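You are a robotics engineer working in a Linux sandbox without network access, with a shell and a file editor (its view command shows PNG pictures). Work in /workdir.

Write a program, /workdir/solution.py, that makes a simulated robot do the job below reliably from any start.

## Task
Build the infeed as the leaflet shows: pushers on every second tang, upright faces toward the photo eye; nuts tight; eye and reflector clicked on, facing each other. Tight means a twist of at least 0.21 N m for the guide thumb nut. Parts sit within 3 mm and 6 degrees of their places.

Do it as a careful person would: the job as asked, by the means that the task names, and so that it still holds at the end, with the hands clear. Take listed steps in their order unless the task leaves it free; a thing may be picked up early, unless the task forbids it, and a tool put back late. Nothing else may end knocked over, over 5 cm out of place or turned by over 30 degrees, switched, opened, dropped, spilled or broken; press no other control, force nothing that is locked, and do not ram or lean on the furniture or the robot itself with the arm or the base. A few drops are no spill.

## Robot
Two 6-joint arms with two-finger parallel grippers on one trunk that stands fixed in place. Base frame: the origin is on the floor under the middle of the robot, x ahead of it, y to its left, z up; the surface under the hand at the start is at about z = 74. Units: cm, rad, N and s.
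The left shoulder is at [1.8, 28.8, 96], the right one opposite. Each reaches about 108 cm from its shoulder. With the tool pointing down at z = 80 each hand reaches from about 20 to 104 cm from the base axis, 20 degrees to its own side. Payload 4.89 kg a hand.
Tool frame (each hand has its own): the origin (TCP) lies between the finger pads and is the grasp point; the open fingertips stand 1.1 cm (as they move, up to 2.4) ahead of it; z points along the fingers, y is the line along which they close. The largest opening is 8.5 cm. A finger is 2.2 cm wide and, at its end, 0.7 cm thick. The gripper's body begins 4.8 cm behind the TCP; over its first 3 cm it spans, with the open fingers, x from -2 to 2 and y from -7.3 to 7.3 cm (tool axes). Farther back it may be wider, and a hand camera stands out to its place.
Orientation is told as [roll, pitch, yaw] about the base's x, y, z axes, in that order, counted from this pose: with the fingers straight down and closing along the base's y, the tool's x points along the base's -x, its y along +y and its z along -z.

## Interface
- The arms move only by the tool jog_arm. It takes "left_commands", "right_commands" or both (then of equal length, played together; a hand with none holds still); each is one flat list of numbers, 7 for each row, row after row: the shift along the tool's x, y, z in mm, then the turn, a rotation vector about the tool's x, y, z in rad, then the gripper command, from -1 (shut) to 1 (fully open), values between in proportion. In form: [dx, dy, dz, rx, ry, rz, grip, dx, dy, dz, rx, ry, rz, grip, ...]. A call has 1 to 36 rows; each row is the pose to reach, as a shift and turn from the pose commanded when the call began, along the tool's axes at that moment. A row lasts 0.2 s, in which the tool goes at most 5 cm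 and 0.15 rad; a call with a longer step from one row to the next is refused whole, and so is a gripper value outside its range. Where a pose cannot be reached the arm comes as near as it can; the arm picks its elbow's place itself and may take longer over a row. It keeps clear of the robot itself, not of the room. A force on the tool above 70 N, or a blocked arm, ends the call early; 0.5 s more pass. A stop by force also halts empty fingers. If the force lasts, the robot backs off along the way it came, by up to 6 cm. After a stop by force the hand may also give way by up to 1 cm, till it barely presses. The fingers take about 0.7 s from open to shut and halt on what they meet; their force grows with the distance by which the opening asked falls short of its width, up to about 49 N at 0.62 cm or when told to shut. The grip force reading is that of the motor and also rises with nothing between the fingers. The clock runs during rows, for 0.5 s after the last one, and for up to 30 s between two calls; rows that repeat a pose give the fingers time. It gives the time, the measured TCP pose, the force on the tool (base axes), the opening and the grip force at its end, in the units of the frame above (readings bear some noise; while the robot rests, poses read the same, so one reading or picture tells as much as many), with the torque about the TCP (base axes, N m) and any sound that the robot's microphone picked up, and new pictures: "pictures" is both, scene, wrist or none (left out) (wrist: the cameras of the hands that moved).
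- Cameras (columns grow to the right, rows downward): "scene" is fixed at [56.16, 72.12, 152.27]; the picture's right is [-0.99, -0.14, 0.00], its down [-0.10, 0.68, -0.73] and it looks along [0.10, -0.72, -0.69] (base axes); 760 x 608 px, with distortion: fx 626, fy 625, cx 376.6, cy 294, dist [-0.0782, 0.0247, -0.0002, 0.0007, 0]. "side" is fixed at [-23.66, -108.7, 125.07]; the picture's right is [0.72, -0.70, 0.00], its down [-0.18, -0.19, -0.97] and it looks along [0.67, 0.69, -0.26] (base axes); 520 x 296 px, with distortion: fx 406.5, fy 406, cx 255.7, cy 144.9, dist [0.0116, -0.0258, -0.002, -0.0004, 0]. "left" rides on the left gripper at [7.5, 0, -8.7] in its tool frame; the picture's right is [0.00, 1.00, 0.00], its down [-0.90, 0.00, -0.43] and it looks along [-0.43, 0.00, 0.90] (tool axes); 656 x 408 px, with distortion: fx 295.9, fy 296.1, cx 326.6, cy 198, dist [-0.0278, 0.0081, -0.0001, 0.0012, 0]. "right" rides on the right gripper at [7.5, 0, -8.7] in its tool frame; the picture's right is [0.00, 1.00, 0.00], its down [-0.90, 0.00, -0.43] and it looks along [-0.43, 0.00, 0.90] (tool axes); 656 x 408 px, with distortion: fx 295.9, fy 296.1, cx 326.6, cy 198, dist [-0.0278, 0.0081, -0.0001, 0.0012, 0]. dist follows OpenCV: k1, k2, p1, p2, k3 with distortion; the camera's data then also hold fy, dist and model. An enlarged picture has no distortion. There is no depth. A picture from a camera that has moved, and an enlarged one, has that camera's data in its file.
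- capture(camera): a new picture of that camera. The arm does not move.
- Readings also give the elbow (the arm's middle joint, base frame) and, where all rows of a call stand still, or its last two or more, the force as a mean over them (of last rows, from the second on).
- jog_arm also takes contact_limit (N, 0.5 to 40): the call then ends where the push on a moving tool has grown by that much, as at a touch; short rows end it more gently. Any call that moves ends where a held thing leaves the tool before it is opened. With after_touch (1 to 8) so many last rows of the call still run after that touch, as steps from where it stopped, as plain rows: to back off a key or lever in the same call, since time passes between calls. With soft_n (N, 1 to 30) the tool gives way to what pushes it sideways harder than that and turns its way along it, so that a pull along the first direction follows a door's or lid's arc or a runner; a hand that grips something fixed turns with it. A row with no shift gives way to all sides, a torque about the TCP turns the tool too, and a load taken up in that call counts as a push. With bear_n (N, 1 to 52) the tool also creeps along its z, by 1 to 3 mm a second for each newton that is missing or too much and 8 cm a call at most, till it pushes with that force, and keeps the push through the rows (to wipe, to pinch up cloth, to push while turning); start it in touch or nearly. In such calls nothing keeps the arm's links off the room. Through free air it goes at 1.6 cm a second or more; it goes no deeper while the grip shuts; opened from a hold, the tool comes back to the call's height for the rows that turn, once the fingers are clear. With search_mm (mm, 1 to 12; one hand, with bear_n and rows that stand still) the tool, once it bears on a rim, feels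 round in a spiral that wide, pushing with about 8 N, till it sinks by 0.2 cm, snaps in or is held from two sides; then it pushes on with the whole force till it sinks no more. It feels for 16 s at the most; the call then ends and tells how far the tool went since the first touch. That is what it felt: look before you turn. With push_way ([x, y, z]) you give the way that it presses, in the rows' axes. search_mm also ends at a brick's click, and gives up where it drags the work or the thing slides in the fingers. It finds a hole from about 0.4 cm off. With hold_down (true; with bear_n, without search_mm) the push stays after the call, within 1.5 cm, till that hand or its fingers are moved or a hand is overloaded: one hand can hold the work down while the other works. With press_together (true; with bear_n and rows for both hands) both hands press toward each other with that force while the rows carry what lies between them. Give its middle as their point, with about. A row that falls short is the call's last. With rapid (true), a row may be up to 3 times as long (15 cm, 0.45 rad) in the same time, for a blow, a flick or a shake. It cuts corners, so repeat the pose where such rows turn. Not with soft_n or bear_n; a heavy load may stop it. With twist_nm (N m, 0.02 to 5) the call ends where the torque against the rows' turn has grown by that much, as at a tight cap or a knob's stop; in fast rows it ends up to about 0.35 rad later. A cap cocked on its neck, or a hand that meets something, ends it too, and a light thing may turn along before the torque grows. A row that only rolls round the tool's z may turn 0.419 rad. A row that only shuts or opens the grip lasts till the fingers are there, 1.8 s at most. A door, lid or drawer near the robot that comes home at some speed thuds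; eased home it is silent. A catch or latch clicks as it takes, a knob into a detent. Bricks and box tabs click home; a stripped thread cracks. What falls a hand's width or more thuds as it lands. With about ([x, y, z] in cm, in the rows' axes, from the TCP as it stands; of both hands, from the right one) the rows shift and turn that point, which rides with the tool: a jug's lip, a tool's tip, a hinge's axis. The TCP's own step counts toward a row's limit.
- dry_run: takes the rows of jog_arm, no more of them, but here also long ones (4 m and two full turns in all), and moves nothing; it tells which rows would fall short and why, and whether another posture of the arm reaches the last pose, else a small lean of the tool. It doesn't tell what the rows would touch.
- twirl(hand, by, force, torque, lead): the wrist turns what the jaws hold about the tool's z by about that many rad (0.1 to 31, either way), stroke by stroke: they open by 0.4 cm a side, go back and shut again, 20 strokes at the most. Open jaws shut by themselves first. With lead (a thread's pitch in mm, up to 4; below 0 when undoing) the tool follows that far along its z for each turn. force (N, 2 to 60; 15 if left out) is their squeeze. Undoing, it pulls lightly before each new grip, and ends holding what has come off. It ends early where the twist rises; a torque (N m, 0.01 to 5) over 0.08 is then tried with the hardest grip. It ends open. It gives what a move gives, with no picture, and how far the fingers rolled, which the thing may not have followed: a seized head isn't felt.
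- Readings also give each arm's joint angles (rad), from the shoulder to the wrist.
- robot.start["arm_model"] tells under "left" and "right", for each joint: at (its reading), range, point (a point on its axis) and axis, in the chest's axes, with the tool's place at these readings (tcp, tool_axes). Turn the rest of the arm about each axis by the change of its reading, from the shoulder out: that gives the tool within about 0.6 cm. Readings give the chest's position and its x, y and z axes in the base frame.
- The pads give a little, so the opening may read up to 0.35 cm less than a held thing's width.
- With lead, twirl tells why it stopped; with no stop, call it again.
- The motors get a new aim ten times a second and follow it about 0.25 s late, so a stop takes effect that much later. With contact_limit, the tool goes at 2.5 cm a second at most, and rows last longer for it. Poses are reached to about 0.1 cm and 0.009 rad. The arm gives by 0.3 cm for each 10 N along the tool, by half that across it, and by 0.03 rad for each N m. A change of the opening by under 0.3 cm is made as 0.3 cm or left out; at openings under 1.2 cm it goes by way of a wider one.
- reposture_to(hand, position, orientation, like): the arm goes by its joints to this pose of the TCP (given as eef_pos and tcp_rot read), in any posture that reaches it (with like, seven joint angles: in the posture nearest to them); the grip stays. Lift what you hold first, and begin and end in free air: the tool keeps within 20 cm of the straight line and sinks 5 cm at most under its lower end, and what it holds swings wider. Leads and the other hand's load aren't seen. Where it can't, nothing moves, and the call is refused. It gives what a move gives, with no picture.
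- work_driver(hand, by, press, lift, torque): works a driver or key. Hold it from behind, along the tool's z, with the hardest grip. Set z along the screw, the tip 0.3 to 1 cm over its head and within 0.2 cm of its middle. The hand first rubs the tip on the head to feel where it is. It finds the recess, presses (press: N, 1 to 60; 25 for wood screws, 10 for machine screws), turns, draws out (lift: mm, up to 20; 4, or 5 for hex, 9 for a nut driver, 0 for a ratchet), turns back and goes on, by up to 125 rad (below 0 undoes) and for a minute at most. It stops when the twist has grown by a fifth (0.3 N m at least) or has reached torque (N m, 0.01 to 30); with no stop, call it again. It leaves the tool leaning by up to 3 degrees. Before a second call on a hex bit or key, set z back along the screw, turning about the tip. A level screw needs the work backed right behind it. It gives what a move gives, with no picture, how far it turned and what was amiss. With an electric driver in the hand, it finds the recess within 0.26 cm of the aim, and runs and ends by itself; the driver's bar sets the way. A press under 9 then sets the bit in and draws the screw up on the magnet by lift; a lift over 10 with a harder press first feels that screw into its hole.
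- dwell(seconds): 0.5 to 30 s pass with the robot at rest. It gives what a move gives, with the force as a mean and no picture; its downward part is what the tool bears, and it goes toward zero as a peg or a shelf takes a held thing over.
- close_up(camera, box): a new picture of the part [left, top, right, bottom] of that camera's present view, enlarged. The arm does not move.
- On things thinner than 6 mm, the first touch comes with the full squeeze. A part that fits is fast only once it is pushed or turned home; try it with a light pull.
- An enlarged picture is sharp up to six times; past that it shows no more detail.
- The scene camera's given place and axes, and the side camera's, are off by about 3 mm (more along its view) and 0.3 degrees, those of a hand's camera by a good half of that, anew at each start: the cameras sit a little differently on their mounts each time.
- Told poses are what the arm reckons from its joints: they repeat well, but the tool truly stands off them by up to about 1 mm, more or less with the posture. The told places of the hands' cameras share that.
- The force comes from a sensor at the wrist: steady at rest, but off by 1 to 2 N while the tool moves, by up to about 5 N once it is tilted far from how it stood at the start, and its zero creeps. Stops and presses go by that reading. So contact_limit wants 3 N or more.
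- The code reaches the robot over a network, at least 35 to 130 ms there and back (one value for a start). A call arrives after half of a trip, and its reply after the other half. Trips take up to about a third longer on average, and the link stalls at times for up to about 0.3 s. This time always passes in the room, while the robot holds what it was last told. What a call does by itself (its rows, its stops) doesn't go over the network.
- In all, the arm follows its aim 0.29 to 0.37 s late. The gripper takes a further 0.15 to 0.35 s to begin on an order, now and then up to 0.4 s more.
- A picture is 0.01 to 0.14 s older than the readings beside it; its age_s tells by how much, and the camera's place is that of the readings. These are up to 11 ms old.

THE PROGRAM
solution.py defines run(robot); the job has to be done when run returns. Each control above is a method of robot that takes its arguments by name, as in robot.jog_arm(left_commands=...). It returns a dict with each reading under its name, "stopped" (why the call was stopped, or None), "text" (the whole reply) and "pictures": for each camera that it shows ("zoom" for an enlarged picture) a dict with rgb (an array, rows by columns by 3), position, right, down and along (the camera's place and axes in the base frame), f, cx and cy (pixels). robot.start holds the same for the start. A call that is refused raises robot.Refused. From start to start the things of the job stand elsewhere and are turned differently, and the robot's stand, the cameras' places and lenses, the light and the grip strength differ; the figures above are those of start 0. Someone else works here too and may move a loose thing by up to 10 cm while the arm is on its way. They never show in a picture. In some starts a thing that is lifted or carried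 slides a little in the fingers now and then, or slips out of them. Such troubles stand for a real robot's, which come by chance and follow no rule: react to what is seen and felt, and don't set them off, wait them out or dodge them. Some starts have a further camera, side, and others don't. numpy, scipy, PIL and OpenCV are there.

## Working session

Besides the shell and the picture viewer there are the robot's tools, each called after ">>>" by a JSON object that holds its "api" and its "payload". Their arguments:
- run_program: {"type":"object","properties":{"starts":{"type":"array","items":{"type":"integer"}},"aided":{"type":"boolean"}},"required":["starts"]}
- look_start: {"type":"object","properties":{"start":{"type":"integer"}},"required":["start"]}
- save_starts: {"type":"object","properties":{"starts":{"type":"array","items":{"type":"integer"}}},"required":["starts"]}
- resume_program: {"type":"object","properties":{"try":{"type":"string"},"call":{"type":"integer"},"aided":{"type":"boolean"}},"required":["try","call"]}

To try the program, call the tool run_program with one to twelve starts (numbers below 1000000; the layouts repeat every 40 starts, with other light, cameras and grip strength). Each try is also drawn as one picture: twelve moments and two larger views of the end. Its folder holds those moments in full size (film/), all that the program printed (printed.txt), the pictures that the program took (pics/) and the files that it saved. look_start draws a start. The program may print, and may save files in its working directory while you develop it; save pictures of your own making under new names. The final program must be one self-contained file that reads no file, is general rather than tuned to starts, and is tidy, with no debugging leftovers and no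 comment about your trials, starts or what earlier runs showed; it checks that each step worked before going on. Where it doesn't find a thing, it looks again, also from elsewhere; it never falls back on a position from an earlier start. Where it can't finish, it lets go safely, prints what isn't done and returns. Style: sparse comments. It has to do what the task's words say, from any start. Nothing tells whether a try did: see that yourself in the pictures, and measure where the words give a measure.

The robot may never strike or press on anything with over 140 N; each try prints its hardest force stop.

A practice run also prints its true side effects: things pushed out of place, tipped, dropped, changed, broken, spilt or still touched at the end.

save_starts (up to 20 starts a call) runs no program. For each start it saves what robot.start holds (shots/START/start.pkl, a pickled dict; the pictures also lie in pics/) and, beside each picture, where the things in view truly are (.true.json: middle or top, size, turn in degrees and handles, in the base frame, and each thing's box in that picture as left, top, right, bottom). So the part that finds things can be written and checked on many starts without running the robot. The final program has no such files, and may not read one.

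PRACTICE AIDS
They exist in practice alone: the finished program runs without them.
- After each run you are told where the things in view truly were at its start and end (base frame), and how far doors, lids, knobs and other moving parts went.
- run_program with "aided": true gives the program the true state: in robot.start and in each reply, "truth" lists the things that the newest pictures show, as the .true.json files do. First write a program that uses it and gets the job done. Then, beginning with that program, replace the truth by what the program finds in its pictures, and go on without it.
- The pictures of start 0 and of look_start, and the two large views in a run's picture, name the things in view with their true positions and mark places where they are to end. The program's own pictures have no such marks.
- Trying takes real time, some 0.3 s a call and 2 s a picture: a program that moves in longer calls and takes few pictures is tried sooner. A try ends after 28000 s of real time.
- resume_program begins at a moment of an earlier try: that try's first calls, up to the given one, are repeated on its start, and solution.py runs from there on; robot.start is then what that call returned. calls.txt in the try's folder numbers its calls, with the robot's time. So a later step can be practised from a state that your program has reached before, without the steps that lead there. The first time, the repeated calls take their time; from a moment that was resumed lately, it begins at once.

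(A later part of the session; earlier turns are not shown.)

```bash
cd /workdir && cat dev/g_robot.py dev/h_plan.py
```

```text
# ---------------------------------------------------------------- the arms

class Trouble(Exception):
    """A step that did not work out and may be tried again."""


class Stuck(Exception):
    """The job cannot be finished."""


class Arm:
    """One arm with its gripper and camera."""

    def __init__(self, robot, hand, readings):
        self.robot, self.hand, self.readings = robot, hand, readings
        self.side = 1 if hand == "left" else -1
        self.kin = Kinematics(robot.start, hand)
        self.aim = self.tool = self.measured()
        self.opening, self.snapped = OPEN, False
        self.lens = View(robot.start["pictures"][hand])
        self.mount = inv(self.tool) @ self.lens.told
        self.correction = np.eye(4)

    def read(self, name):
        return self.readings[f"{self.hand}_{name}"]

    def measured(self):
        return pose(self.read("eef_pos"), Rotation.from_euler("xyz", self.read("tcp_rot")).as_matrix() @ TOOL_DOWN)

    @property
    def gap(self):
        return self.read("finger_gap")

    @property
    def holds(self):
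        return not self.opening and self.gap > 0.1

    def ask(self, control, **arguments):
        try:
            return getattr(self.robot, control)(**arguments)
        except self.robot.Refused as refusal:
            raise Trouble(f"{control} was refused: {refusal}") from None

    def call(self, control, aim=None, **arguments):
        """Runs a control and keeps track of the commanded pose, from which the next rows count."""
        reply = self.ask(control, **arguments)
        self.readings.update(reply)
        self.snapped |= "snap" in reply["text"]
        tool = self.tool = self.measured()
        if aim is None or reply["stopped"]:
            self.aim = tool
        else:
            shift = np.clip(aim[:3, 3] - tool[:3, 3], -0.07, 0.07)
            turn = np.clip(rotvec(aim[:3, :3] @ tool[:3, :3].T), -0.006, 0.006)
            self.aim = pose(tool[:3, 3] + shift, rot(turn) @ tool[:3, :3])
        return reply

    def line(self, A, B, step):
        """Poses from A to B, turning the way that the wrist's range allows."""
        (yaw, lean), (end_yaw, end_lean) = yaw_and_lean(A), yaw_and_lean(B)
        roll = self.kin.solve(B)[1] - self.kin.solve(A)[1]
        turn, tilt, shift = roll + wrap(end_yaw - yaw - roll), end_lean - lean, B[:3, 3] - A[:3, 3]
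        count = int(max(np.linalg.norm(shift) / step, (abs(turn) + np.linalg.norm(tilt)) / 0.14)) + 1
        return [pose(A[:3, 3] + t * shift, tool_turn(yaw + t * turn, lean + t * tilt))
                for t in np.arange(1, count + 1) / count]

    def move(self, *goals, step=4.0, opening=None, hold=0, **options):
        """Goes through the goals in straight lines. Gives the reason if it was stopped."""
        if opening is not None:
            self.opening = opening
        path = [self.aim]
        for goal in goals:
            path += self.line(path[-1], goal, step)
        path = path[1:] + path[-1:] * hold
        while path:
            rows = []
            while path and len(rows) < 36 * 7 and np.linalg.norm(rotvec(inv(self.aim) @ path[0])) < 2.9:
                aim = path.pop(0)
                row = inv(self.aim) @ aim
                rows += [*row[:3, 3] * 10, *rotvec(row), self.opening / OPEN * 2 - 1]
            stopped = self.call("jog_arm", aim, **{f"{self.hand}_commands": list(map(float, rows))}, **options)["stopped"]
            if not stopped and "bear_n" not in options:
                short = inv(self.aim) @ aim
                stopped = (np.linalg.norm(short[:3, 3]) > 0.9 or np.linalg.norm(rotvec(short)) > 0.05) and "it fell short"
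            if stopped:
                return stopped
        return None

    def grip(self, opening):
        self.move(opening=opening, hold=2)

    def within_reach(self, T, spare):
        kin = self.kin
        inward = unit((kin.base - T[:3, 3]) * [1, 1, 0])
        for _ in range(40):
            stretch = kin.solve(T)[0]
            excess = stretch - np.clip(stretch, kin.shortest, kin.longest - spare)
            if abs(excess) < 0.01:
                break
            T = shifted(T, np.clip(excess, -1, 1) * inward)
        return T

    def view(self, points=None, margin=0.8):
        """A picture from the hand's camera, enlarged round the points if there are any."""
        if points is None:
            reply = self.ask("capture", camera=self.hand)
        else:
            local = apply(inv(self.tool @ self.mount @ self.correction), points)
            pixels, size = self.lens.pixels(local), self.lens.size
            border = margin * self.lens.focal[0] / np.median(local[:, 2])
            half = size / 2 * np.clip(np.max((np.ptp(pixels, axis=0) + 2 * border) / size), 1 / 5, 0.99)
            middle = np.clip((pixels.min(0) + pixels.max(0)) / 2, half, size - half)
            reply = self.ask("close_up", camera=self.hand, box=[*map(float, np.r_[middle - half, middle + half])])
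        picture, = reply["pictures"].values()
        view = View(picture, self.correction)
        self.tool = view.told @ inv(self.mount)
        view.blockers = [(gripper_shape(round(min(self.gap, OPEN), 1), False), self.tool)]
        return view


# ---------------------------------------------------------------- planning grasps

SAFE = TABLE + DECK + 6.2
STAGING_COST = 3.0
TIP_HIGH, TIP_BACK, TIP_LOW = (1.66, 25), (0.52, 18), (0.52, 3)


class Room:
    """Boxes round all that must not be hit."""

    def __init__(self, bodies):
        self.frames = np.concatenate([T @ shape.frames for shape, T in bodies])
        self.halves = np.concatenate([shape.halves for shape, _ in bodies])
        self.extents = np.einsum("nij,nj->ni", np.abs(self.frames[:, :3, :3]), self.halves)

    def clearance(self, shape, T, enough=1.0):
        """A lower bound on the distance to a shape; negative where they overlap."""
        frames = T @ shape.frames
        extents = np.einsum("nij,nj->ni", np.abs(frames[:, :3, :3]), shape.halves)
        apart = self.frames[None, :, :3, 3] - frames[:, None, :3, 3]
        i, j = np.nonzero(np.all(np.abs(apart) < extents[:, None] + self.extents + enough, 2))
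        if not len(i):
            return enough
        mine, theirs = frames[i, :3, :3].swapaxes(1, 2), self.frames[j, :3, :3].swapaxes(1, 2)
        crossed = unit(np.cross(mine[:, :, None], theirs[:, None]).reshape(-1, 9, 3))
        axes = np.concatenate([mine, theirs, crossed], 1)
        gaps = (np.abs(axes @ apart[i, j, :, None]) - np.abs(axes @ mine.swapaxes(1, 2)) @ shape.halves[i, :, None]
                - np.abs(axes @ theirs.swapaxes(1, 2)) @ self.halves[j, :, None])[..., 0]
        gaps[np.linalg.norm(axes, axis=2) < 0.9] = -np.inf
        return min(gaps.max(1).min(), enough)


class Grasps:
    """All poses of the tool, in a part's frame, that hold that sort of part."""

    def __init__(self, kind):
        own, found = Room([(kind.shape, np.eye(4))]), []
        slight = [0, 4, -4, 8, -8, 13, -13, 18, -18, 24, -24, 30, -30, 38, -38]
        turns = np.radians(slight if kind.long else [*slight, *np.arange(45, 316, 7.5)])
        sizes = (0.9, 4, 7, 10, 12) if kind.long else (0.6,) if kind.turned else (0.6, 1.1)
        offsets = [0, *sizes, *-np.array(sizes)]
        for rank, (closing, width, point, depth) in enumerate(kind.grips):
            spins = np.arange(12) * np.pi / 12 if kind.turned and closing is Y else [0]
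            for turn, offset, less in itertools.product(turns, offsets, (0, 0.3, 0.6)):
                along = rot(closing * turn) @ (np.cross(closing, X) if kind.long else X if closing[2] else -Z)
                across = np.cross(closing, along)
                tip = point + offset * (X if kind.long else across) + along * (depth - less)
                G = pose(tip - along * finger_reach(width), np.column_stack([across, closing, along]))
                shallow = less > min(2 * abs(np.sin(turn)) + 0.35 * (not kind.long), 2 * depth)
                if not shallow and own.clearance(gripper_shape(round(width + 0.3, 1)), G) > 0.05:
                    cost = 0.8 * rank + 1.5 * less + (0.3 if kind.long else 1.5) * abs(offset)
                    found += [(pose(turn=rot(Z * spin)) @ G @ flip, width, cost, abs(offset) < 1 - 0.9 * kind.turned)
                              for spin in spins for flip in (np.eye(4), HALF_TURN)]
        self.frames, self.widths, self.costs, self.central = map(np.array, zip(*found))


GRASPS = {kind: Grasps(kind) for kind in KIT}


def backed(T, by):
    return shifted(T, -by * T[:3, 2])


class Stop:
    """A pose of a part at which an arm takes or leaves it, with the cost of each grasp there.

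    At the edge of the arm's reach a long part may be held rolled about its length,
    and in a tight corner a small one may be taken askew.
    """

    def __init__(self, planner, T, final=False, slides=(np.zeros(3),), roll=0.0, skew=0.0):
        self.planner, self.T, self.final, self.slides, self.tried = planner, T, final, slides, {}
        self.twist = {"roll": roll, "skew": skew}
        kind, grasps = planner.kind, planner.grasps
        centre = pose(apply(T, kind.grips[0][2] if not final else kind.shape.middle * Z))
        turn = pose(2.2 * abs(roll) * Z, rot(T[:3, 0] * roll + Z * skew))
        self.held, self.slack = centre @ turn @ inv(centre) @ T, 1.8 * abs(skew)
        if final and kind is STRIP:
            self.held[2, 3] += 1.25
        self.tools = self.held @ grasps.frames
        lean = np.arccos(np.clip(-self.tools[:, 2, 2], -1, 1))
        slant = np.maximum(np.abs(self.tools[:, 2, 1]) - abs(roll), 0)
        usable = (lean < (0.15 if kind.turned else 0.45)) & grasps.central & (slant < 0.1) if final else lean < 1.0
        dislike = (6 if final else 2) * lean + 25 * abs(roll) + 4 * slant
        for failed in planner.scene.failed_grasps:
            off = inv(failed) @ self.tools
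            dislike += (np.abs(off[:, 1, 1]) * off[:, 2, 2] > 0.95) & (np.linalg.norm(off[:, :3, 3], axis=1) < 0.8)
        self.costs = np.full((len(planner.arms), len(lean)), np.inf)
        for costs, arm in zip(self.costs, planner.arms):
            spare = np.minimum(*(arm.kin.spare(pose(up * Z) @ self.tools[usable]) for up in (0, 3)))
            costs[usable] = np.where(spare > 0.4, dislike[usable] + 0.3 * np.maximum(2.5 - spare, 0), np.inf)

    def access(self, i):
        """The extra cost, the opening and the level slide with which grasp i gets in and out here, if it does."""
        if i not in self.tried:
            self.tried[i] = self.find_access(self.tools[i], self.planner.grasps.widths[i])
        return self.tried[i]

    def find_access(self, tool, width):
        width += self.slack
        things, closed = self.planner.things, gripper_shape(round(width, 1))
        if self.planner.bench.clearance(closed, tool) < 0.12 or things.clearance(closed, tool) < 0.2:
            return None
        choices = []
        for extra in (1.6, 1.0, 0.6):
            room = min(things.clearance(gripper_shape(round(width + extra, 1)), backed(tool, by))
                       for by in (0, 1, 2.5, 5, 8))
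            choices.append((min(room, extra / 2), width + extra))
            if room >= extra / 2:
                break
        margin, opening = max(choices)
        for slide in self.slides if margin > 0.08 else ():
            if all(things.clearance(closed, shifted(tool, slide + up * Z)) > 0.1 for up in (0.3, 1.5, 3, 6)):
                return 3 * max(0.6 - margin, 0) + 0.3 * np.linalg.norm(slide), opening, slide
        return None


class Move:
    """One arm carrying one part from one stop to another."""

    def __init__(self, planner, arm, index, pick, place, cost):
        self.arm, self.part, self.index, self.pick, self.place, self.cost = arm, planner.part, index, pick, place, cost
        self.width, self.grasp = planner.grasps.widths[index], planner.grasps.frames[index]
        _, self.opening, self.slide = pick.access(index)
        _, self.release, _ = place.access(index)
        self.H, self.overturns = None, False

    def tipped(self, angle, height):
        """The tool so high over a guide's place, tipped so that the guide's base hangs below its wall."""
        tool = self.place.tools[self.index]
        return pose((*tool[:2, 3], TABLE + height), rot(self.place.T[:3, 0] * -angle) @ tool[:3, :3])


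class Planner:
    """Finds the cheapest way to bring a part to one of its places, by way of the bench if need be."""

    def __init__(self, scene, arms, part, goals=(), bodies=None):
        self.scene, self.arms, self.part, self.kind = scene, arms, part, part.kind
        self.grasps = GRASPS[self.kind]
        self.things = Room((bodies or scene.bodies(part)) + [(SURROUNDINGS, scene.conveyor)])
        self.bench = Room([(BENCH, scene.conveyor)])
        self.pick = Stop(self, part.T, slides=self.slides(part.T))
        twins = [pose(turn=rot(Z * k * np.pi / 2)) for k in range(4)] if self.kind.turned else self.kind.twins
        rolls = (0, 0.06, -0.06, 0.12, -0.12) if self.kind.long else (0,)
        self.goals = [Stop(self, goal @ twin, True, roll=roll) for goal in goals for twin in twins for roll in rolls]

    def slides(self, T):
        """Level shifts after which a part lying at T can be lifted; none if it sits on a tang, stud or peg."""
        def room(way, up):
            return self.things.clearance(self.kind.shape, shifted(T, way + up * Z))

        ups, start = np.arange(0.3, 7, 0.8), min(room(0, 0.3), 0.15) - 0.02
        if start < -0.25 and all(room(0, up) > start - 0.3 for up in ups):
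            return [np.zeros(3)]
        ways = [np.zeros(3)] + [rot(Z * k * np.pi / 4)[0] * length for length in (0.6, 1.2, 2, 3) for k in range(8)]
        free = (way for way in ways if all(room(way * t, 0.3) > start for t in (0.3, 0.6))
                and all(room(way, up) > min(start, 0.1) for up in ups))
        return list(itertools.islice(free, 4)) or ways[:1]

    def cheapest(self, pick, places, bound=np.inf):
        least = np.array([self.grasps.costs + pick.costs + place.costs for place in places])
        best = None
        for index in np.argsort(least, axis=None)[:np.sum(least < bound)]:
            p, a, i = np.unravel_index(index, least.shape)
            if least[p, a, i] >= bound:
                break
            if pick.access(i) and places[p].access(i):
                cost = least[p, a, i] + pick.access(i)[0] + places[p].access(i)[0]
                if cost < bound:
                    best, bound = Move(self, self.arms[a], i, pick, places[p], cost), cost
        return best

    def direct(self):
        return self.cheapest(self.pick, self.goals)

    def renewed(self, move):
        """The same move for the scene as it is known now, if it still works."""
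        pick = Stop(self, self.part.T, slides=self.pick.slides, **move.pick.twist)
        place = Stop(self, move.place.T, move.place.final, **move.place.twist)
        spoilt = not place.final and self.things.clearance(self.kind.shape, place.T) < 0.5
        if not spoilt and move.arm.kin.spare(pick.tools[move.index]) > 0.1 and all(
                stop.access(move.index) for stop in (pick, place)):
            renewed = Move(self, move.arm, move.index, pick, place, move.cost)
            renewed.overturns = move.overturns
            return renewed
        return None

    def spots(self):
        """Places on the bench to set the part down, the roomiest and nearest first."""
        places = apply(self.scene.conveyor, grid_of(np.arange(-45, 46, 3.0), np.arange(-22, 15, 3.0), [-DECK]))
        post = Shape(1.0).box((-1, 1), (-1, 1), (0.1, 4), weight=0).done()
        room = np.array([self.things.clearance(post, pose(place), 8.0) for place in places])
        reach = np.array([[np.linalg.norm((place - arm.kin.base)[:2]) for arm in self.arms] for place in places])
        costs = 0.15 * (8 - room) + 0.1 * np.maximum(reach.max(1) - 86, 0) + 0.01 * np.abs(places[:, 1] - self.part.T[1, 3])
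        costs += sum(0.25 * ~self.scene.on_bench(places, margin) for margin in (6, 9, 12))
        return [(costs[k], places[k]) for k in np.argsort(costs) if room[k] > 2]

    def stops_at(self, spot, downs):
        """The stops at a spot on the bench with one of these directions pointing down, and their costs."""
        for down, yaw in itertools.product(downs, np.arange(12) * np.pi / 6):
            T = self.kind.lying(down, spot, yaw)
            room = self.things.clearance(self.kind.shape, T, 2.5)
            if room > 1 and self.scene.on_bench(apply(T, self.kind.shape.corners), 1.0).all():
                yield 0.5 * (2.5 - room), Stop(self, T)

    def staged(self, pick, turns):
        """A move to the bench that leaves the part so many turns from upright, and from where it can go on."""
        downs, next_downs = ([down for down, count in self.kind.rests if count == n] for n in (turns, turns - 1))
        best, bound, since = None, np.inf, 0
        for extra, spot in self.spots[:60 if self.kind.long else 8] if self.cheapest(pick, [pick]) else ():
            onward = [stop for _, stop in self.stops_at(spot, next_downs)] if turns else self.goals
            for cost, between in self.stops_at(spot, downs) if onward else ():
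                cost += extra + STAGING_COST
                first = self.cheapest(pick, [between], bound - cost)
                second = first and self.cheapest(between, onward, bound - cost - first.cost)
                if second:
                    first.cost += cost + second.cost
                    best, bound = first, first.cost
            since += best is not None
            if since > (12 if self.kind.long else 5):
                break
        return best

    def toppled(self, pick):
        """A move to the open bench, where the part is left to settle as it will."""
        for downs in (self.kind.tips, [-pick.T[2, :3]]) if self.cheapest(pick, [pick]) else ():
            for _, spot in self.spots[:30 if self.kind.long else 4]:
                stops = [stop for cost, stop in self.stops_at(spot, downs) if cost < 0.2]
                move = stops and self.cheapest(pick, stops)
                if move:
                    return move
        return None

    def overturning(self):
        """A move that takes a guide by its free edges to where the hand can tip it, away from the robot."""
        balanced = (self.grasps.widths == EDGE_SPAN) & (np.abs(self.grasps.frames[:, 0, 3]) < 0.1)
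        for _, spot in self.spots[:60] if self.cheapest(self.pick, [self.pick]) else ():
            for stop in (stop for cost, stop in self.stops_at(spot, [ON_EDGES]) if cost < 0.2):
                for costs, arm in zip(stop.costs, self.arms):
                    costs[~balanced | (unit((spot - arm.kin.base) * [1, 1, 0]) @ stop.T[:3, 1] < 0.7)] = np.inf
                move = self.cheapest(self.pick, [stop])
                if move and all(move.arm.kin.spare(T) > 0.5 and self.things.clearance(gripper_shape(4.5), T) > 0.9
                                for T in itertools.starmap(move.tipped, (TIP_HIGH, TIP_BACK, TIP_LOW))):
                    move.overturns = True
                    return move
        return None

    def aside(self):
        """A move to the bench that brings the part nearer to upright, or at least into the open."""
        move = self.kind is GUIDE and self.kind.rest(self.part.T)[1] == 2 and self.overturning()
        if move:
            return move
        twist = "roll" if self.kind.long else "skew"
        picks = [Stop(self, self.part.T, slides=self.pick.slides, **{twist: sign * angle})
                 for angle in (0.12, 0.22, 0.33, 0.5) for sign in (1, -1) if self.kind is not STRIP]
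        ways = [functools.partial(self.staged, turns=turns) for turns in range(self.kind.rest(self.part.T)[1] + 1)]
        moves = (way(pick) for group in (ways, [self.toppled]) for pick in [self.pick] + picks for way in group)
        return next(filter(None, moves), None)

    def best(self):
        move = self.direct()
        if move and move.cost > STAGING_COST:
            return min(move, self.staged(self.pick, 0) or move, key=lambda move: move.cost)
        return move or self.aside()


def places_for(kind, conveyor):
    if kind is PUSHER:
        local = [pose((k * TANG_PITCH, 0, -0.22)) for k in (-3, -1, 1, 3)]
    elif kind in (STRIP, GUIDE):
        local = [side @ pose((0, -STUD[1], 1.19 * (kind is GUIDE))) for side in (HALF_TURN, np.eye(4))]
    elif kind is NUT:
        local = [pose((i * STUD[0], j * STUD[1], 1.56)) for i, j in SIGNS]
    else:
        side = 1 if kind is EYE else -1
        local = [pose((PEG[0], side * PEG[1], 1.26), rot(-side * Z * np.pi / 2))]
    return [conveyor @ T for T in local]
```

```bash
cd /workdir && cat dev/i_task.py
```

```text
# ---------------------------------------------------------------- the job

LEAD_IN = {PUSHER: 1.63, STRIP: 2.6, GUIDE: 1.41, NUT: 1.04, EYE: 1.24, REFLECTOR: 1.24}
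SEATED = {PUSHER: 0.3, STRIP: 0.3, GUIDE: 0.3, NUT: 1.5, EYE: 0.8, REFLECTOR: 0.8}
THREAD_PITCH = 1.25
NUT_TORQUE = 0.35


class Job:
    def __init__(self, robot):
        readings = dict(robot.start)
        self.arms = [Arm(robot, hand, readings) for hand in HANDS]
        self.scene = Scene()
        self.busy = set(self.arms)
        self.lost_at = None
        self.searches = 0

    # ---- moving

    def travel(self, arm, goal, load=None):
        """Goes to a pose over the top of everything on the bench and clear of the leaflet."""
        for other in self.busy - {arm}:
            self.park(other)
        self.busy.add(arm)
        self.fly(arm, goal, load)

    def park(self, arm):
        self.busy.discard(arm)
        self.fly(arm, pose((52, arm.side * 55, 104), tool_turn(0)))

    def fly(self, arm, goal, load=None):
        """Rises over all that lies on the bench and goes to the goal, round the front of the leaflet if need be."""
        scene = self.scene
        bodies = [(gripper_shape(round(max(arm.gap, arm.opening), 1)), np.eye(4))] + ([load] if load else [])
        level = max([SAFE] + [apply(part.T, part.kind.shape.corners)[:, 2].max() + 1.5 for part in scene.loose])
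        known = scene.leaflet is not None
        tall = known and Room([(LEAFLET, scene.leaflet), (SURROUNDINGS, scene.conveyor)])
        ahead = scene.leaflet[:3, 1] if known else X

        def raised(T, back=0.0):
            lowest = min(apply(T @ H, shape.corners)[:, 2].min() for shape, H in bodies) - 1.0 * bool(load)
            return arm.within_reach(shifted(T, Z * max(level - lowest, 0) - back * ahead), 0.3)

        def room(T):
            return min(tall.clearance(shape, T @ H, 3.0) for shape, H in bodies) if known else 3.0

        def clear(T):
            return next((U for U in (raised(T, back) for back in np.arange(0, 30, 0.7)) if room(U) > 0.9), raised(T))

        ends = corners = [clear(arm.aim), clear(goal)]
        depths = [T[:3, 3] @ ahead for T in ends]
        for limit in max(depths) - np.arange(0, 50, 2.0):
            corners = [raised(T, max(depth - limit, 0)) for T, depth in zip(ends, depths)]
            if all(room(raised(T)) > 2.5 for T in [corners[0], *arm.line(*corners, 1.5)]):
                break
        else:
            raise Trouble(f"the {arm.hand} arm has no way past the leaflet")
        path = [arm.within_reach(shifted(arm.aim, up * Z), 0.1) for up in np.arange(2.5, ends[0][2, 3] - arm.aim[2, 3], 2.5)]
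        for A, B in zip([ends[0], *corners], [*corners, ends[1]]):
            if np.abs(A - B).max() > 0.01:
                path += [A, *map(raised, arm.line(A, B, 4.2))]
        stopped = arm.move(*path, ends[1], step=4.8)
        if stopped:
            raise Trouble(f"the {arm.hand} arm was stopped on its way: {stopped}")

    def retreat(self, arm):
        """Draws the open fingers back along their length."""
        arm.move(*(arm.within_reach(backed(arm.aim, by), 0.1) for by in (2.5, 5, 7.5)))

    # ---- looking

    def survey(self):
        scene, views = self.scene, {arm: [] for arm in self.arms}
        for spots in (((76, 58), (80, 32), (76, 8)), ((66, 44), (70, 18), (66, -6))):
            for arm in self.arms:
                for x, y in spots:
                    self.travel(arm, pose((x, arm.side * y, 104), tool_turn(-arm.side * np.pi / 2)))
                    views[arm].append(arm.view())
            if scene.find_conveyor(sum(views.values(), [])):
                break
        else:
            raise Trouble("the conveyor was not found")
        scene.find_leaflet(sum(views.values(), []))
        places = [self.calibrate(arm, views[arm]) for arm in self.arms[::-1]]
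        scene.conveyor = pose(np.mean(places, 0)[:3, 3], rot(Z * np.mean([heading(T[:, 0]) for T in places])))
        scene.find_leaflet(sum(views.values(), []))
        scene.observe(sum(views.values(), []))

    def calibrate(self, arm, views):
        conveyor = self.scene.conveyor
        for height in (15, 13, 17):
            looks = []
            for way in (arm.side, -arm.side):
                self.travel(arm, pose(apply(conveyor, (1.7 - 3 * way, 0, height)), tool_turn(-way * np.pi / 2)))
                ends = (apply(conveyor, rectangle(x, 0, 1, 5, 5)) for x in (-9, 12))
                looks.append([arm.view()] + [arm.view(end, 0) for end in ends])
            arm.correction, T, score = calibrate(looks, CONVEYOR, conveyor)
            if score > 0.6:
                views += [look[0] for look in looks]
                for view in views:
                    view.T = view.told @ arm.correction
                return T
        raise Trouble(f"the {arm.hand} camera could not be set against the conveyor")

    def nearest_arm(self, spot):
        arm = min(self.arms, key=lambda arm: np.linalg.norm(arm.kin.base - spot) - 8 * (arm in self.busy))
        arm.opening = OPEN
        return arm

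    def search(self, kind):
        """Looks over the bench until all parts of a sort are known, first where one was lost."""
        scene, tried = self.scene, []
        spots = [apply(scene.conveyor, (x, y, 0)) for x in (-8, 10, 28, 48, -28, -48) for y in (-15, 9)]
        if self.lost_at is not None:
            spots.sort(key=lambda spot: np.linalg.norm(spot - self.lost_at))
            spots = [self.lost_at + by * X for by in (0, 8, -8)] + spots
        for count, spot in enumerate(spots, self.searches):
            arm = self.nearest_arm(spot)
            self.travel(arm, pose((*spot[:2], TABLE + 19), tool_turn((-1) ** count * np.pi / 2)))
            view = arm.view()
            scene.review([view])
            scene.find_nuts([view])
            for lost in filter(scene.lacks, KIT):
                for pixels in Evidence(scene, view, lost).patches(*((12, 300) if lost.long else (0.8, 35)))[:2]:
                    place = view.ground([pixels.mean(0)], TABLE + 3)[0]
                    if scene.lacks(lost) and all(was is not lost or np.linalg.norm(place - at) > 3 for was, at in tried):
                        tried.append((lost, place))
                        ray = None if lost.long else view.ground([pixels.mean(0)] * 2, TABLE + np.c_[[0, 8]])
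                        scene.locate([view] + self.look_round(place, ray), lost, pixels)
            if not scene.lacks(kind):
                break
        self.searches += 1

    def find_again(self, part):
        self.scene.loose.remove(part)
        self.lost_at = part.middle
        self.search(part.kind)

    def look_round(self, place, points):
        """Pictures of a place from three sides."""
        arm, views = self.nearest_arm(place), []
        for yaw in sorted((-1.75, 0, 1.75), reverse=bool(yaw_and_lean(arm.aim)[0] > 0)):
            turn = tool_turn(yaw)
            self.travel(arm, pose((*(place + 3 * turn[:, 0])[:2], SAFE + (9 if points is None else 3)), turn))
            views.append(arm.view(points, 4))
        return views

    def close_view(self, arm, kind, T):
        return arm.view(None if kind.long else apply(T, kind.shape.corners), 1.2)

    def inspect(self, arm, part):
        """Measures a loose part from above, and what lies round it. False if it lies otherwise than was thought."""
        scene, kind = self.scene, part.kind
        scene.loose.remove(part)
        views = [arm.view()]
        if not kind.long:
            views.append(self.close_view(arm, kind, part.T))
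        found = first = scene.settle(views, part, 0.8 if kind.long else 0.5, scene.bodies())
        if kind in (EYE, REFLECTOR) or found.score < 0.95 and not kind.long:
            found = scene.reconsider(views, found if found.score else Part(kind, part.T), scene.bodies())
        if found.score < 0.8:
            raise Trouble(f"the {kind.name} is no longer where it was")
        scene.built.append(found)
        scene.observe(views[:1])
        scene.built.remove(found)
        part.T, part.score = found.T, found.score
        scene.loose.append(part)
        return np.linalg.norm(rotvec(inv(first.T) @ found.T)) < 0.3

    def sight_in_hand(self, arm, kind, H):
        """The pose of the held part in the tool's frame; it may have slid along the pads."""
        views, others = [self.close_view(arm, kind, arm.tool @ H)], self.scene.bodies()
        frame, swing = arm.tool @ pose((0, 0, finger_reach(arm.gap) - 0.8)), 0.015 * kind.long
        T, score, _ = fit(views, kind.shape, arm.tool @ H, (0.2, 0.12, 0, 0, 0, swing), others, frame)
        if score < 0.7 or kind.long:
            slid, slid_score, _ = fit(views, kind.shape, arm.tool @ H, (0.4, 0.12, 0.4, 0, 0.12, swing), others, frame)
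            if slid_score > score + 0.08:
                T, score = slid, slid_score
        if score < (0.5 if kind is NUT else 0.58):
            raise Trouble(f"the {kind.name} has slid between the fingers")
        return inv(arm.tool) @ T

    def seen_conveyor(self, view, others):
        """The shift that brings the known scene onto a picture; it makes up for the arm's own small errors."""
        scene = self.scene
        others = others + [part.body for part in scene.built + scene.loose]
        seen, score, _ = fit([view], CONVEYOR, scene.conveyor, (0.2, 0.2, 0.1, 0, 0, 0), others)
        return seen @ inv(scene.conveyor) if score > 0.5 else np.eye(4)

    def check_place(self, arm, kind, place):
        """How far above its place the part is seen."""
        view = arm.view()
        place = self.seen_conveyor(view, [(kind.shape, place)]) @ place
        views, frame = [view] if kind.long else [self.close_view(arm, kind, place)], place @ pose(kind.shape.middle)
        seated, raised = (fit(views, kind.shape, place, (0.1, 0.1, up, 0, pitch * kind.long, 0.01 * kind.long),
                              self.scene.bodies(), frame) for up, pitch in ((0.3, 0), (1.2, 0.06)))
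        T, score, _ = raised if raised[1] > seated[1] + 0.06 * (kind is not NUT) else seated
        if score < 0.55:
            raise Trouble(f"the {kind.name} is not seen on its place")
        return apply(T - place, kind.shape.middle)[2]

    # ---- handling

    def take(self, move):
        """Looks at the part from close by and grips it. Gives the move as it then stands."""
        arm, part, scene = move.arm, move.part, self.scene
        kind, tool = part.kind, move.pick.tools[move.index]
        arm.opening = OPEN
        self.travel(arm, backed(tool, np.clip((SAFE - tool[2, 3] + 1.5) / -tool[2, 2], 7, 12)))
        move = self.inspect(arm, part) and Planner(scene, self.arms, part).renewed(move)
        if not move:
            return None
        scene.loose.remove(part)
        tool = move.pick.tools[move.index]
        arm.move(arm.within_reach(backed(tool, 7), 0.1), opening=move.opening, hold=3)
        if arm.move(arm.within_reach(backed(tool, 3.5), 0.1), tool, step=1.0, hold=1, contact_limit=8):
            raise Trouble(f"the fingers met something on the way to the {kind.name}")
        freedom = (0.6, 0.6, 0, 0, 0, 0) if kind.turned else (0.25, 0.25, 0, 0, 0, 0.25 / kind.shape.radius)
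        seen, score, _ = fit([self.close_view(arm, kind, part.T)], kind.shape, part.T, freedom, scene.bodies())
        if score < 0.5:
            raise Trouble(f"the {kind.name} is not between the fingers")
        if move.width == EDGE_SPAN:
            arm.move(backed(tool, -0.15))
        arm.grip(0)
        if not max(move.width - 0.45, 0.04) < arm.gap < move.width + 0.3 + move.pick.slack:
            raise Trouble(f"the {kind.name} is not held as it should be")
        error = (inv(arm.tool) @ seen @ inv(part.T) @ tool)[:3, 3]
        move.H = pose(error * [1, 0, 1]) @ inv(move.grasp)
        return move

    def bring(self, move):
        """Lifts the part and holds it over its place."""
        arm, kind = move.arm, move.part.kind
        clear = [shifted(arm.aim, move.slide * t + up * Z) for t, up in ((0, 0.3), (1, 0.3), (1, 3))]
        if arm.move(*clear, step=1.0, contact_limit=15):
            raise Trouble(f"the {kind.name} did not come up freely")
        self.fly(arm, move.place.held @ move.grasp, (kind.shape, move.H))

    def set_down(self, move, held, T, release):
        """Lowers the held part till it bears on the bench."""
        arm, part = move.arm, move.part
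        tool = held @ inv(move.H)
        stages = [arm.within_reach(shifted(tool, up * Z), 0.1) for up in (6, 3, 1.2) if tool[2, 3] + up < arm.aim[2, 3]]
        if not arm.move(*stages, step=1.0, contact_limit=6):
            arm.move(shifted(tool, -0.6 * Z), step=0.2, contact_limit=4)
        if not arm.holds:
            raise Trouble(f"the {part.kind.name} has slipped out")
        part.T = T
        self.scene.loose.append(part)
        self.let_go(arm, release)

    def let_go(self, arm, opening):
        arm.grip(opening)
        self.retreat(arm)

    def turn_over(self, move):
        """Tips the hand, lets a guide roll from its edges onto the lower finger, and slides it off onto its base."""
        arm, low = move.arm, move.tipped(*TIP_LOW)
        if arm.move(move.tipped(0, TIP_BACK[1]), move.tipped(*TIP_HIGH), step=2.0, hold=2):
            raise Trouble("the side guide could not be tipped")
        arm.move(opening=EDGE_SPAN + 0.6, hold=4)
        arm.grip(0)
        if not arm.holds or arm.move(move.tipped(*TIP_BACK), shifted(low, 8 * Z), step=2.0):
            raise Trouble("the side guide was lost as it was turned over")
        if not arm.move(shifted(low, 1.2 * Z), step=1.0, contact_limit=6):
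            arm.move(shifted(low, -0.6 * Z), step=0.2, contact_limit=4)
        arm.move(shifted(arm.aim, 0.25 * Z))
        arm.grip(arm.gap + 0.6)
        arm.move(backed(arm.aim, 3.5), step=0.4)
        self.retreat(arm)
        self.lost_at = low[:3, 3]
        self.search(GUIDE)

    def line_up(self, move, H, height):
        """Holds the part so high over its place, by what the camera sees of both. Gives the tool's pose at the place."""
        arm, kind = move.arm, move.part.kind
        tool = move.place.held @ inv(H)
        for _ in range(3):
            if arm.move(arm.within_reach(shifted(tool, height * Z), 0.1), step=1.0, hold=1, contact_limit=8):
                raise Trouble(f"the {kind.name} met something over its place")
            H = self.sight_in_hand(arm, kind, move.H)
            before, tool = tool, self.seen_conveyor(arm.view(), [(kind.shape, arm.tool @ H)]) @ move.place.held @ inv(H)
            if np.abs(apply(tool @ H, kind.shape.corners) - apply(before @ H, kind.shape.corners)).max() < 0.35:
                break
        arm.move(arm.within_reach(shifted(tool, (height - 0.3) * Z), 0.1), step=0.5, hold=1, contact_limit=8)
        return tool

    def insert(self, move):
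        """Lowers the part onto its tang, studs or peg. Gives the tool's pose for the part's place."""
        arm, kind = move.arm, move.part.kind
        mouth = move.place.T[2, 3] + LEAD_IN[kind] - move.place.held[2, 3]
        for _ in range(3):
            tool = self.line_up(move, self.sight_in_hand(arm, kind, move.H), mouth + 0.7)
            arm.move(shifted(tool, -0.15 * Z * (kind is not STRIP)), step=0.2, contact_limit=8)
            if arm.tool[2, 3] - tool[2, 3] > SEATED[kind]:
                arm.move(hold=10, bear_n=10, search_mm=4, push_way=list(map(float, -arm.tool[2, :3])))
            if arm.tool[2, 3] - tool[2, 3] < SEATED[kind]:
                return tool
            arm.move(arm.within_reach(shifted(arm.aim, (mouth + 1.5) * Z), 0.1), step=1.0, hold=1)
        raise Trouble(f"the {kind.name} does not go onto its place")

    def twirl_tight(self, arm, seat):
        """Twirls a nut down its stud, keeping the fingers level with its head. Tells whether it came tight."""
        for height in (0.55, 0.25, 0.1, 0.1, 0.1, 0.1):
            stopped = arm.call("twirl", hand=arm.hand, by=31, force=20, torque=NUT_TORQUE, lead=THREAD_PITCH)["stopped"] or ""
            arm.opening = arm.gap
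            slipped_at = re.search(r"at about ([\d.]+) N m", stopped)
            if "torque asked" in stopped or slipped_at and float(slipped_at[1]) > 0.8 * NUT_TORQUE:
                return True
            arm.move(pose(seat[:3, 3] + height * Z, arm.aim[:3, :3]), step=0.5, contact_limit=8)
        return False

    def screw_down(self, move, seat):
        arm = move.arm
        for _ in range(3):
            tight = self.twirl_tight(arm, seat)
            self.let_go(arm, move.release)
            self.fly(arm, backed(seat, 7.5))
            height = self.check_place(arm, NUT, move.place.T)
            if tight and height < 0.35:
                return
            arm.move(shifted(seat, max(height - 0.2, 0) * Z), step=1.0, contact_limit=8)
        self.retreat(arm)
        raise Stuck("a thumb nut does not come tight on the guide")

    def click_on(self, arm, kind):
        for force in (48, 52, 52):
            arm.move(hold=15, bear_n=force, push_way=list(map(float, -arm.tool[2, :3])))
            if arm.snapped:
                return
        raise Trouble(f"the {kind.name} did not click on")

    def build_in(self, move):
        arm, part, kind = move.arm, move.part, move.part.kind
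        arm.snapped = False
        seat = self.insert(move)
        if kind is NUT:
            self.screw_down(move, seat)
        else:
            if kind in (EYE, REFLECTOR):
                self.click_on(arm, kind)
            self.let_go(arm, move.release)
            if self.check_place(arm, kind, move.place.T) > 0.55:
                raise Trouble(f"the {kind.name} stands too high")
        part.T = move.place.T
        self.scene.built.append(part)

    def recover(self, move):
        """Puts the part back where it lay if it is still held, and frees the hand."""
        arm, held = move.arm, shifted(move.pick.held, move.slide)
        arm.move(hold=3)
        if arm.holds and move.H is not None:
            with contextlib.suppress(Trouble):
                if np.linalg.norm((arm.tool @ move.H - held)[:3, 3]) > 3.5:
                    self.fly(arm, held @ move.grasp, (move.part.kind.shape, move.H))
                self.set_down(move, held, shifted(move.pick.T, move.slide), move.opening)
            if arm.holds:
                arm.move(shifted(arm.aim, (TABLE + 1 - arm.aim[2, 3]) * Z), step=0.5, contact_limit=5)
        self.lost_at = arm.tool[:3, 3]
        if not arm.opening or arm.tool[2, 3] < SAFE:
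            self.let_go(arm, max(arm.opening, min(arm.gap + 0.6, OPEN)))

    def carry_out(self, move):
        try:
            taken = self.take(move)
            if taken:
                move = taken
                self.bring(move)
                if move.place.final:
                    self.build_in(move)
                elif move.overturns:
                    self.turn_over(move)
                else:
                    self.set_down(move, move.place.held, move.place.T, move.release)
                    if move.part.kind.rest(move.part.T)[0] @ move.part.T[2, :3] > -0.99:
                        self.find_again(move.part)
        except Trouble as trouble:
            print("Trying again:", trouble)
            self.scene.failed_grasps.append(move.pick.tools[move.index])
            self.recover(move)
            self.search(move.part.kind)

    # ---- the order of work

    def open_places(self, kind):
        return [T for T in places_for(kind, self.scene.conveyor)
                if all(part.kind is not kind or np.linalg.norm((part.T - T)[:3, 3]) > 1 for part in self.scene.built)]

    def count_in(self, kind):
        """Counts as built what is seen to sit on its place already."""
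        marks = kind.shape.corners * (Z if kind.turned else 1)
        for part, T in itertools.product(list(self.scene.loose), self.open_places(kind)):
            if part.kind is kind and any(np.abs(apply(part.T - T @ twin, marks)).max() < 0.3 for twin in kind.twins):
                self.scene.loose.remove(part)
                self.scene.built.append(Part(kind, T, part.score))

    def shut_in(self, part):
        """Whether the finished infeed would leave no way to take this part."""
        scene = self.scene
        if np.linalg.norm(apply(inv(scene.conveyor), part.middle)[:2] / [24, 13]) > 1:
            return False
        finished = [(kind.shape, T) for kind in KIT for T in places_for(kind, scene.conveyor)]
        planner = Planner(scene, self.arms, part, bodies=finished + [(CONVEYOR, scene.conveyor)])
        return not planner.cheapest(planner.pick, [planner.pick])

    def next_move(self, kind):
        """The best move for a part of this sort, or for one that has to go out of the way first."""
        scene = self.scene
        planners = [Planner(scene, self.arms, part, self.open_places(part.kind)) for part in scene.loose if part.kind is kind]

        def aside(parts):
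            moves = (Planner(scene, self.arms, part, self.open_places(part.kind)).aside() for part in parts)
            return next(filter(None, moves), None)

        def distance(part):
            return min([7] + [Room([part.body]).clearance(*planner.part.body, 7) for planner in planners])

        def cheapest(moves, limit=np.inf):
            moves = [move for move in moves if move and move.cost < limit]
            return min(moves, key=lambda move: move.cost + 0.4 * (move.arm not in self.busy), default=None)

        return (aside(part for part in scene.loose if part.kind is not PUSHER and self.shut_in(part))
                or cheapest(planner.best() for planner in planners if planner.part.middle[2] > TABLE + DECK - 1)
                or cheapest(map(Planner.direct, planners), STAGING_COST)
                or cheapest(map(Planner.best, planners))
                or aside(part for part in sorted(scene.loose, key=distance) if part.kind is not kind and distance(part) < 7))

    def fit_all(self, kind):
        scene, idle = self.scene, 0
        for _ in range(5 * KIT[kind] + 12):
            self.count_in(kind)
            if not self.open_places(kind) or idle > 3:
                break
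            move = self.next_move(kind)
            idle = 0 if move else idle + 1
            known = [part for part in scene.loose if part.kind is kind]
            try:
                if move:
                    self.carry_out(move)
                elif known:
                    self.find_again(known[idle % len(known)])
                else:
                    self.search(kind)
            except Trouble as trouble:
                print("Trying again:", trouble)
        if self.open_places(kind):
            raise Stuck(f"a {kind.name} " + ("was not found" if scene.lacks(kind) else "could not be brought to its place"))

    def build(self):
        self.survey()
        for kind in filter(self.scene.lacks, KIT):
            self.search(kind)
        for kind in KIT:
            self.fit_all(kind)


def run(robot):
    job = Job(robot)
    try:
        job.build()
    except (Trouble, Stuck) as reason:
        left = {kind: count - sum(part.kind is kind for part in job.scene.built) for kind, count in KIT.items()}
        print(f"Not done: {reason}. Still to fit:", ", ".join(f"{count} x {kind.name}" for kind, count in left.items() if count))
    for arm in list(job.busy):
        with contextlib.suppress(Trouble):
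            job.park(arm)
```

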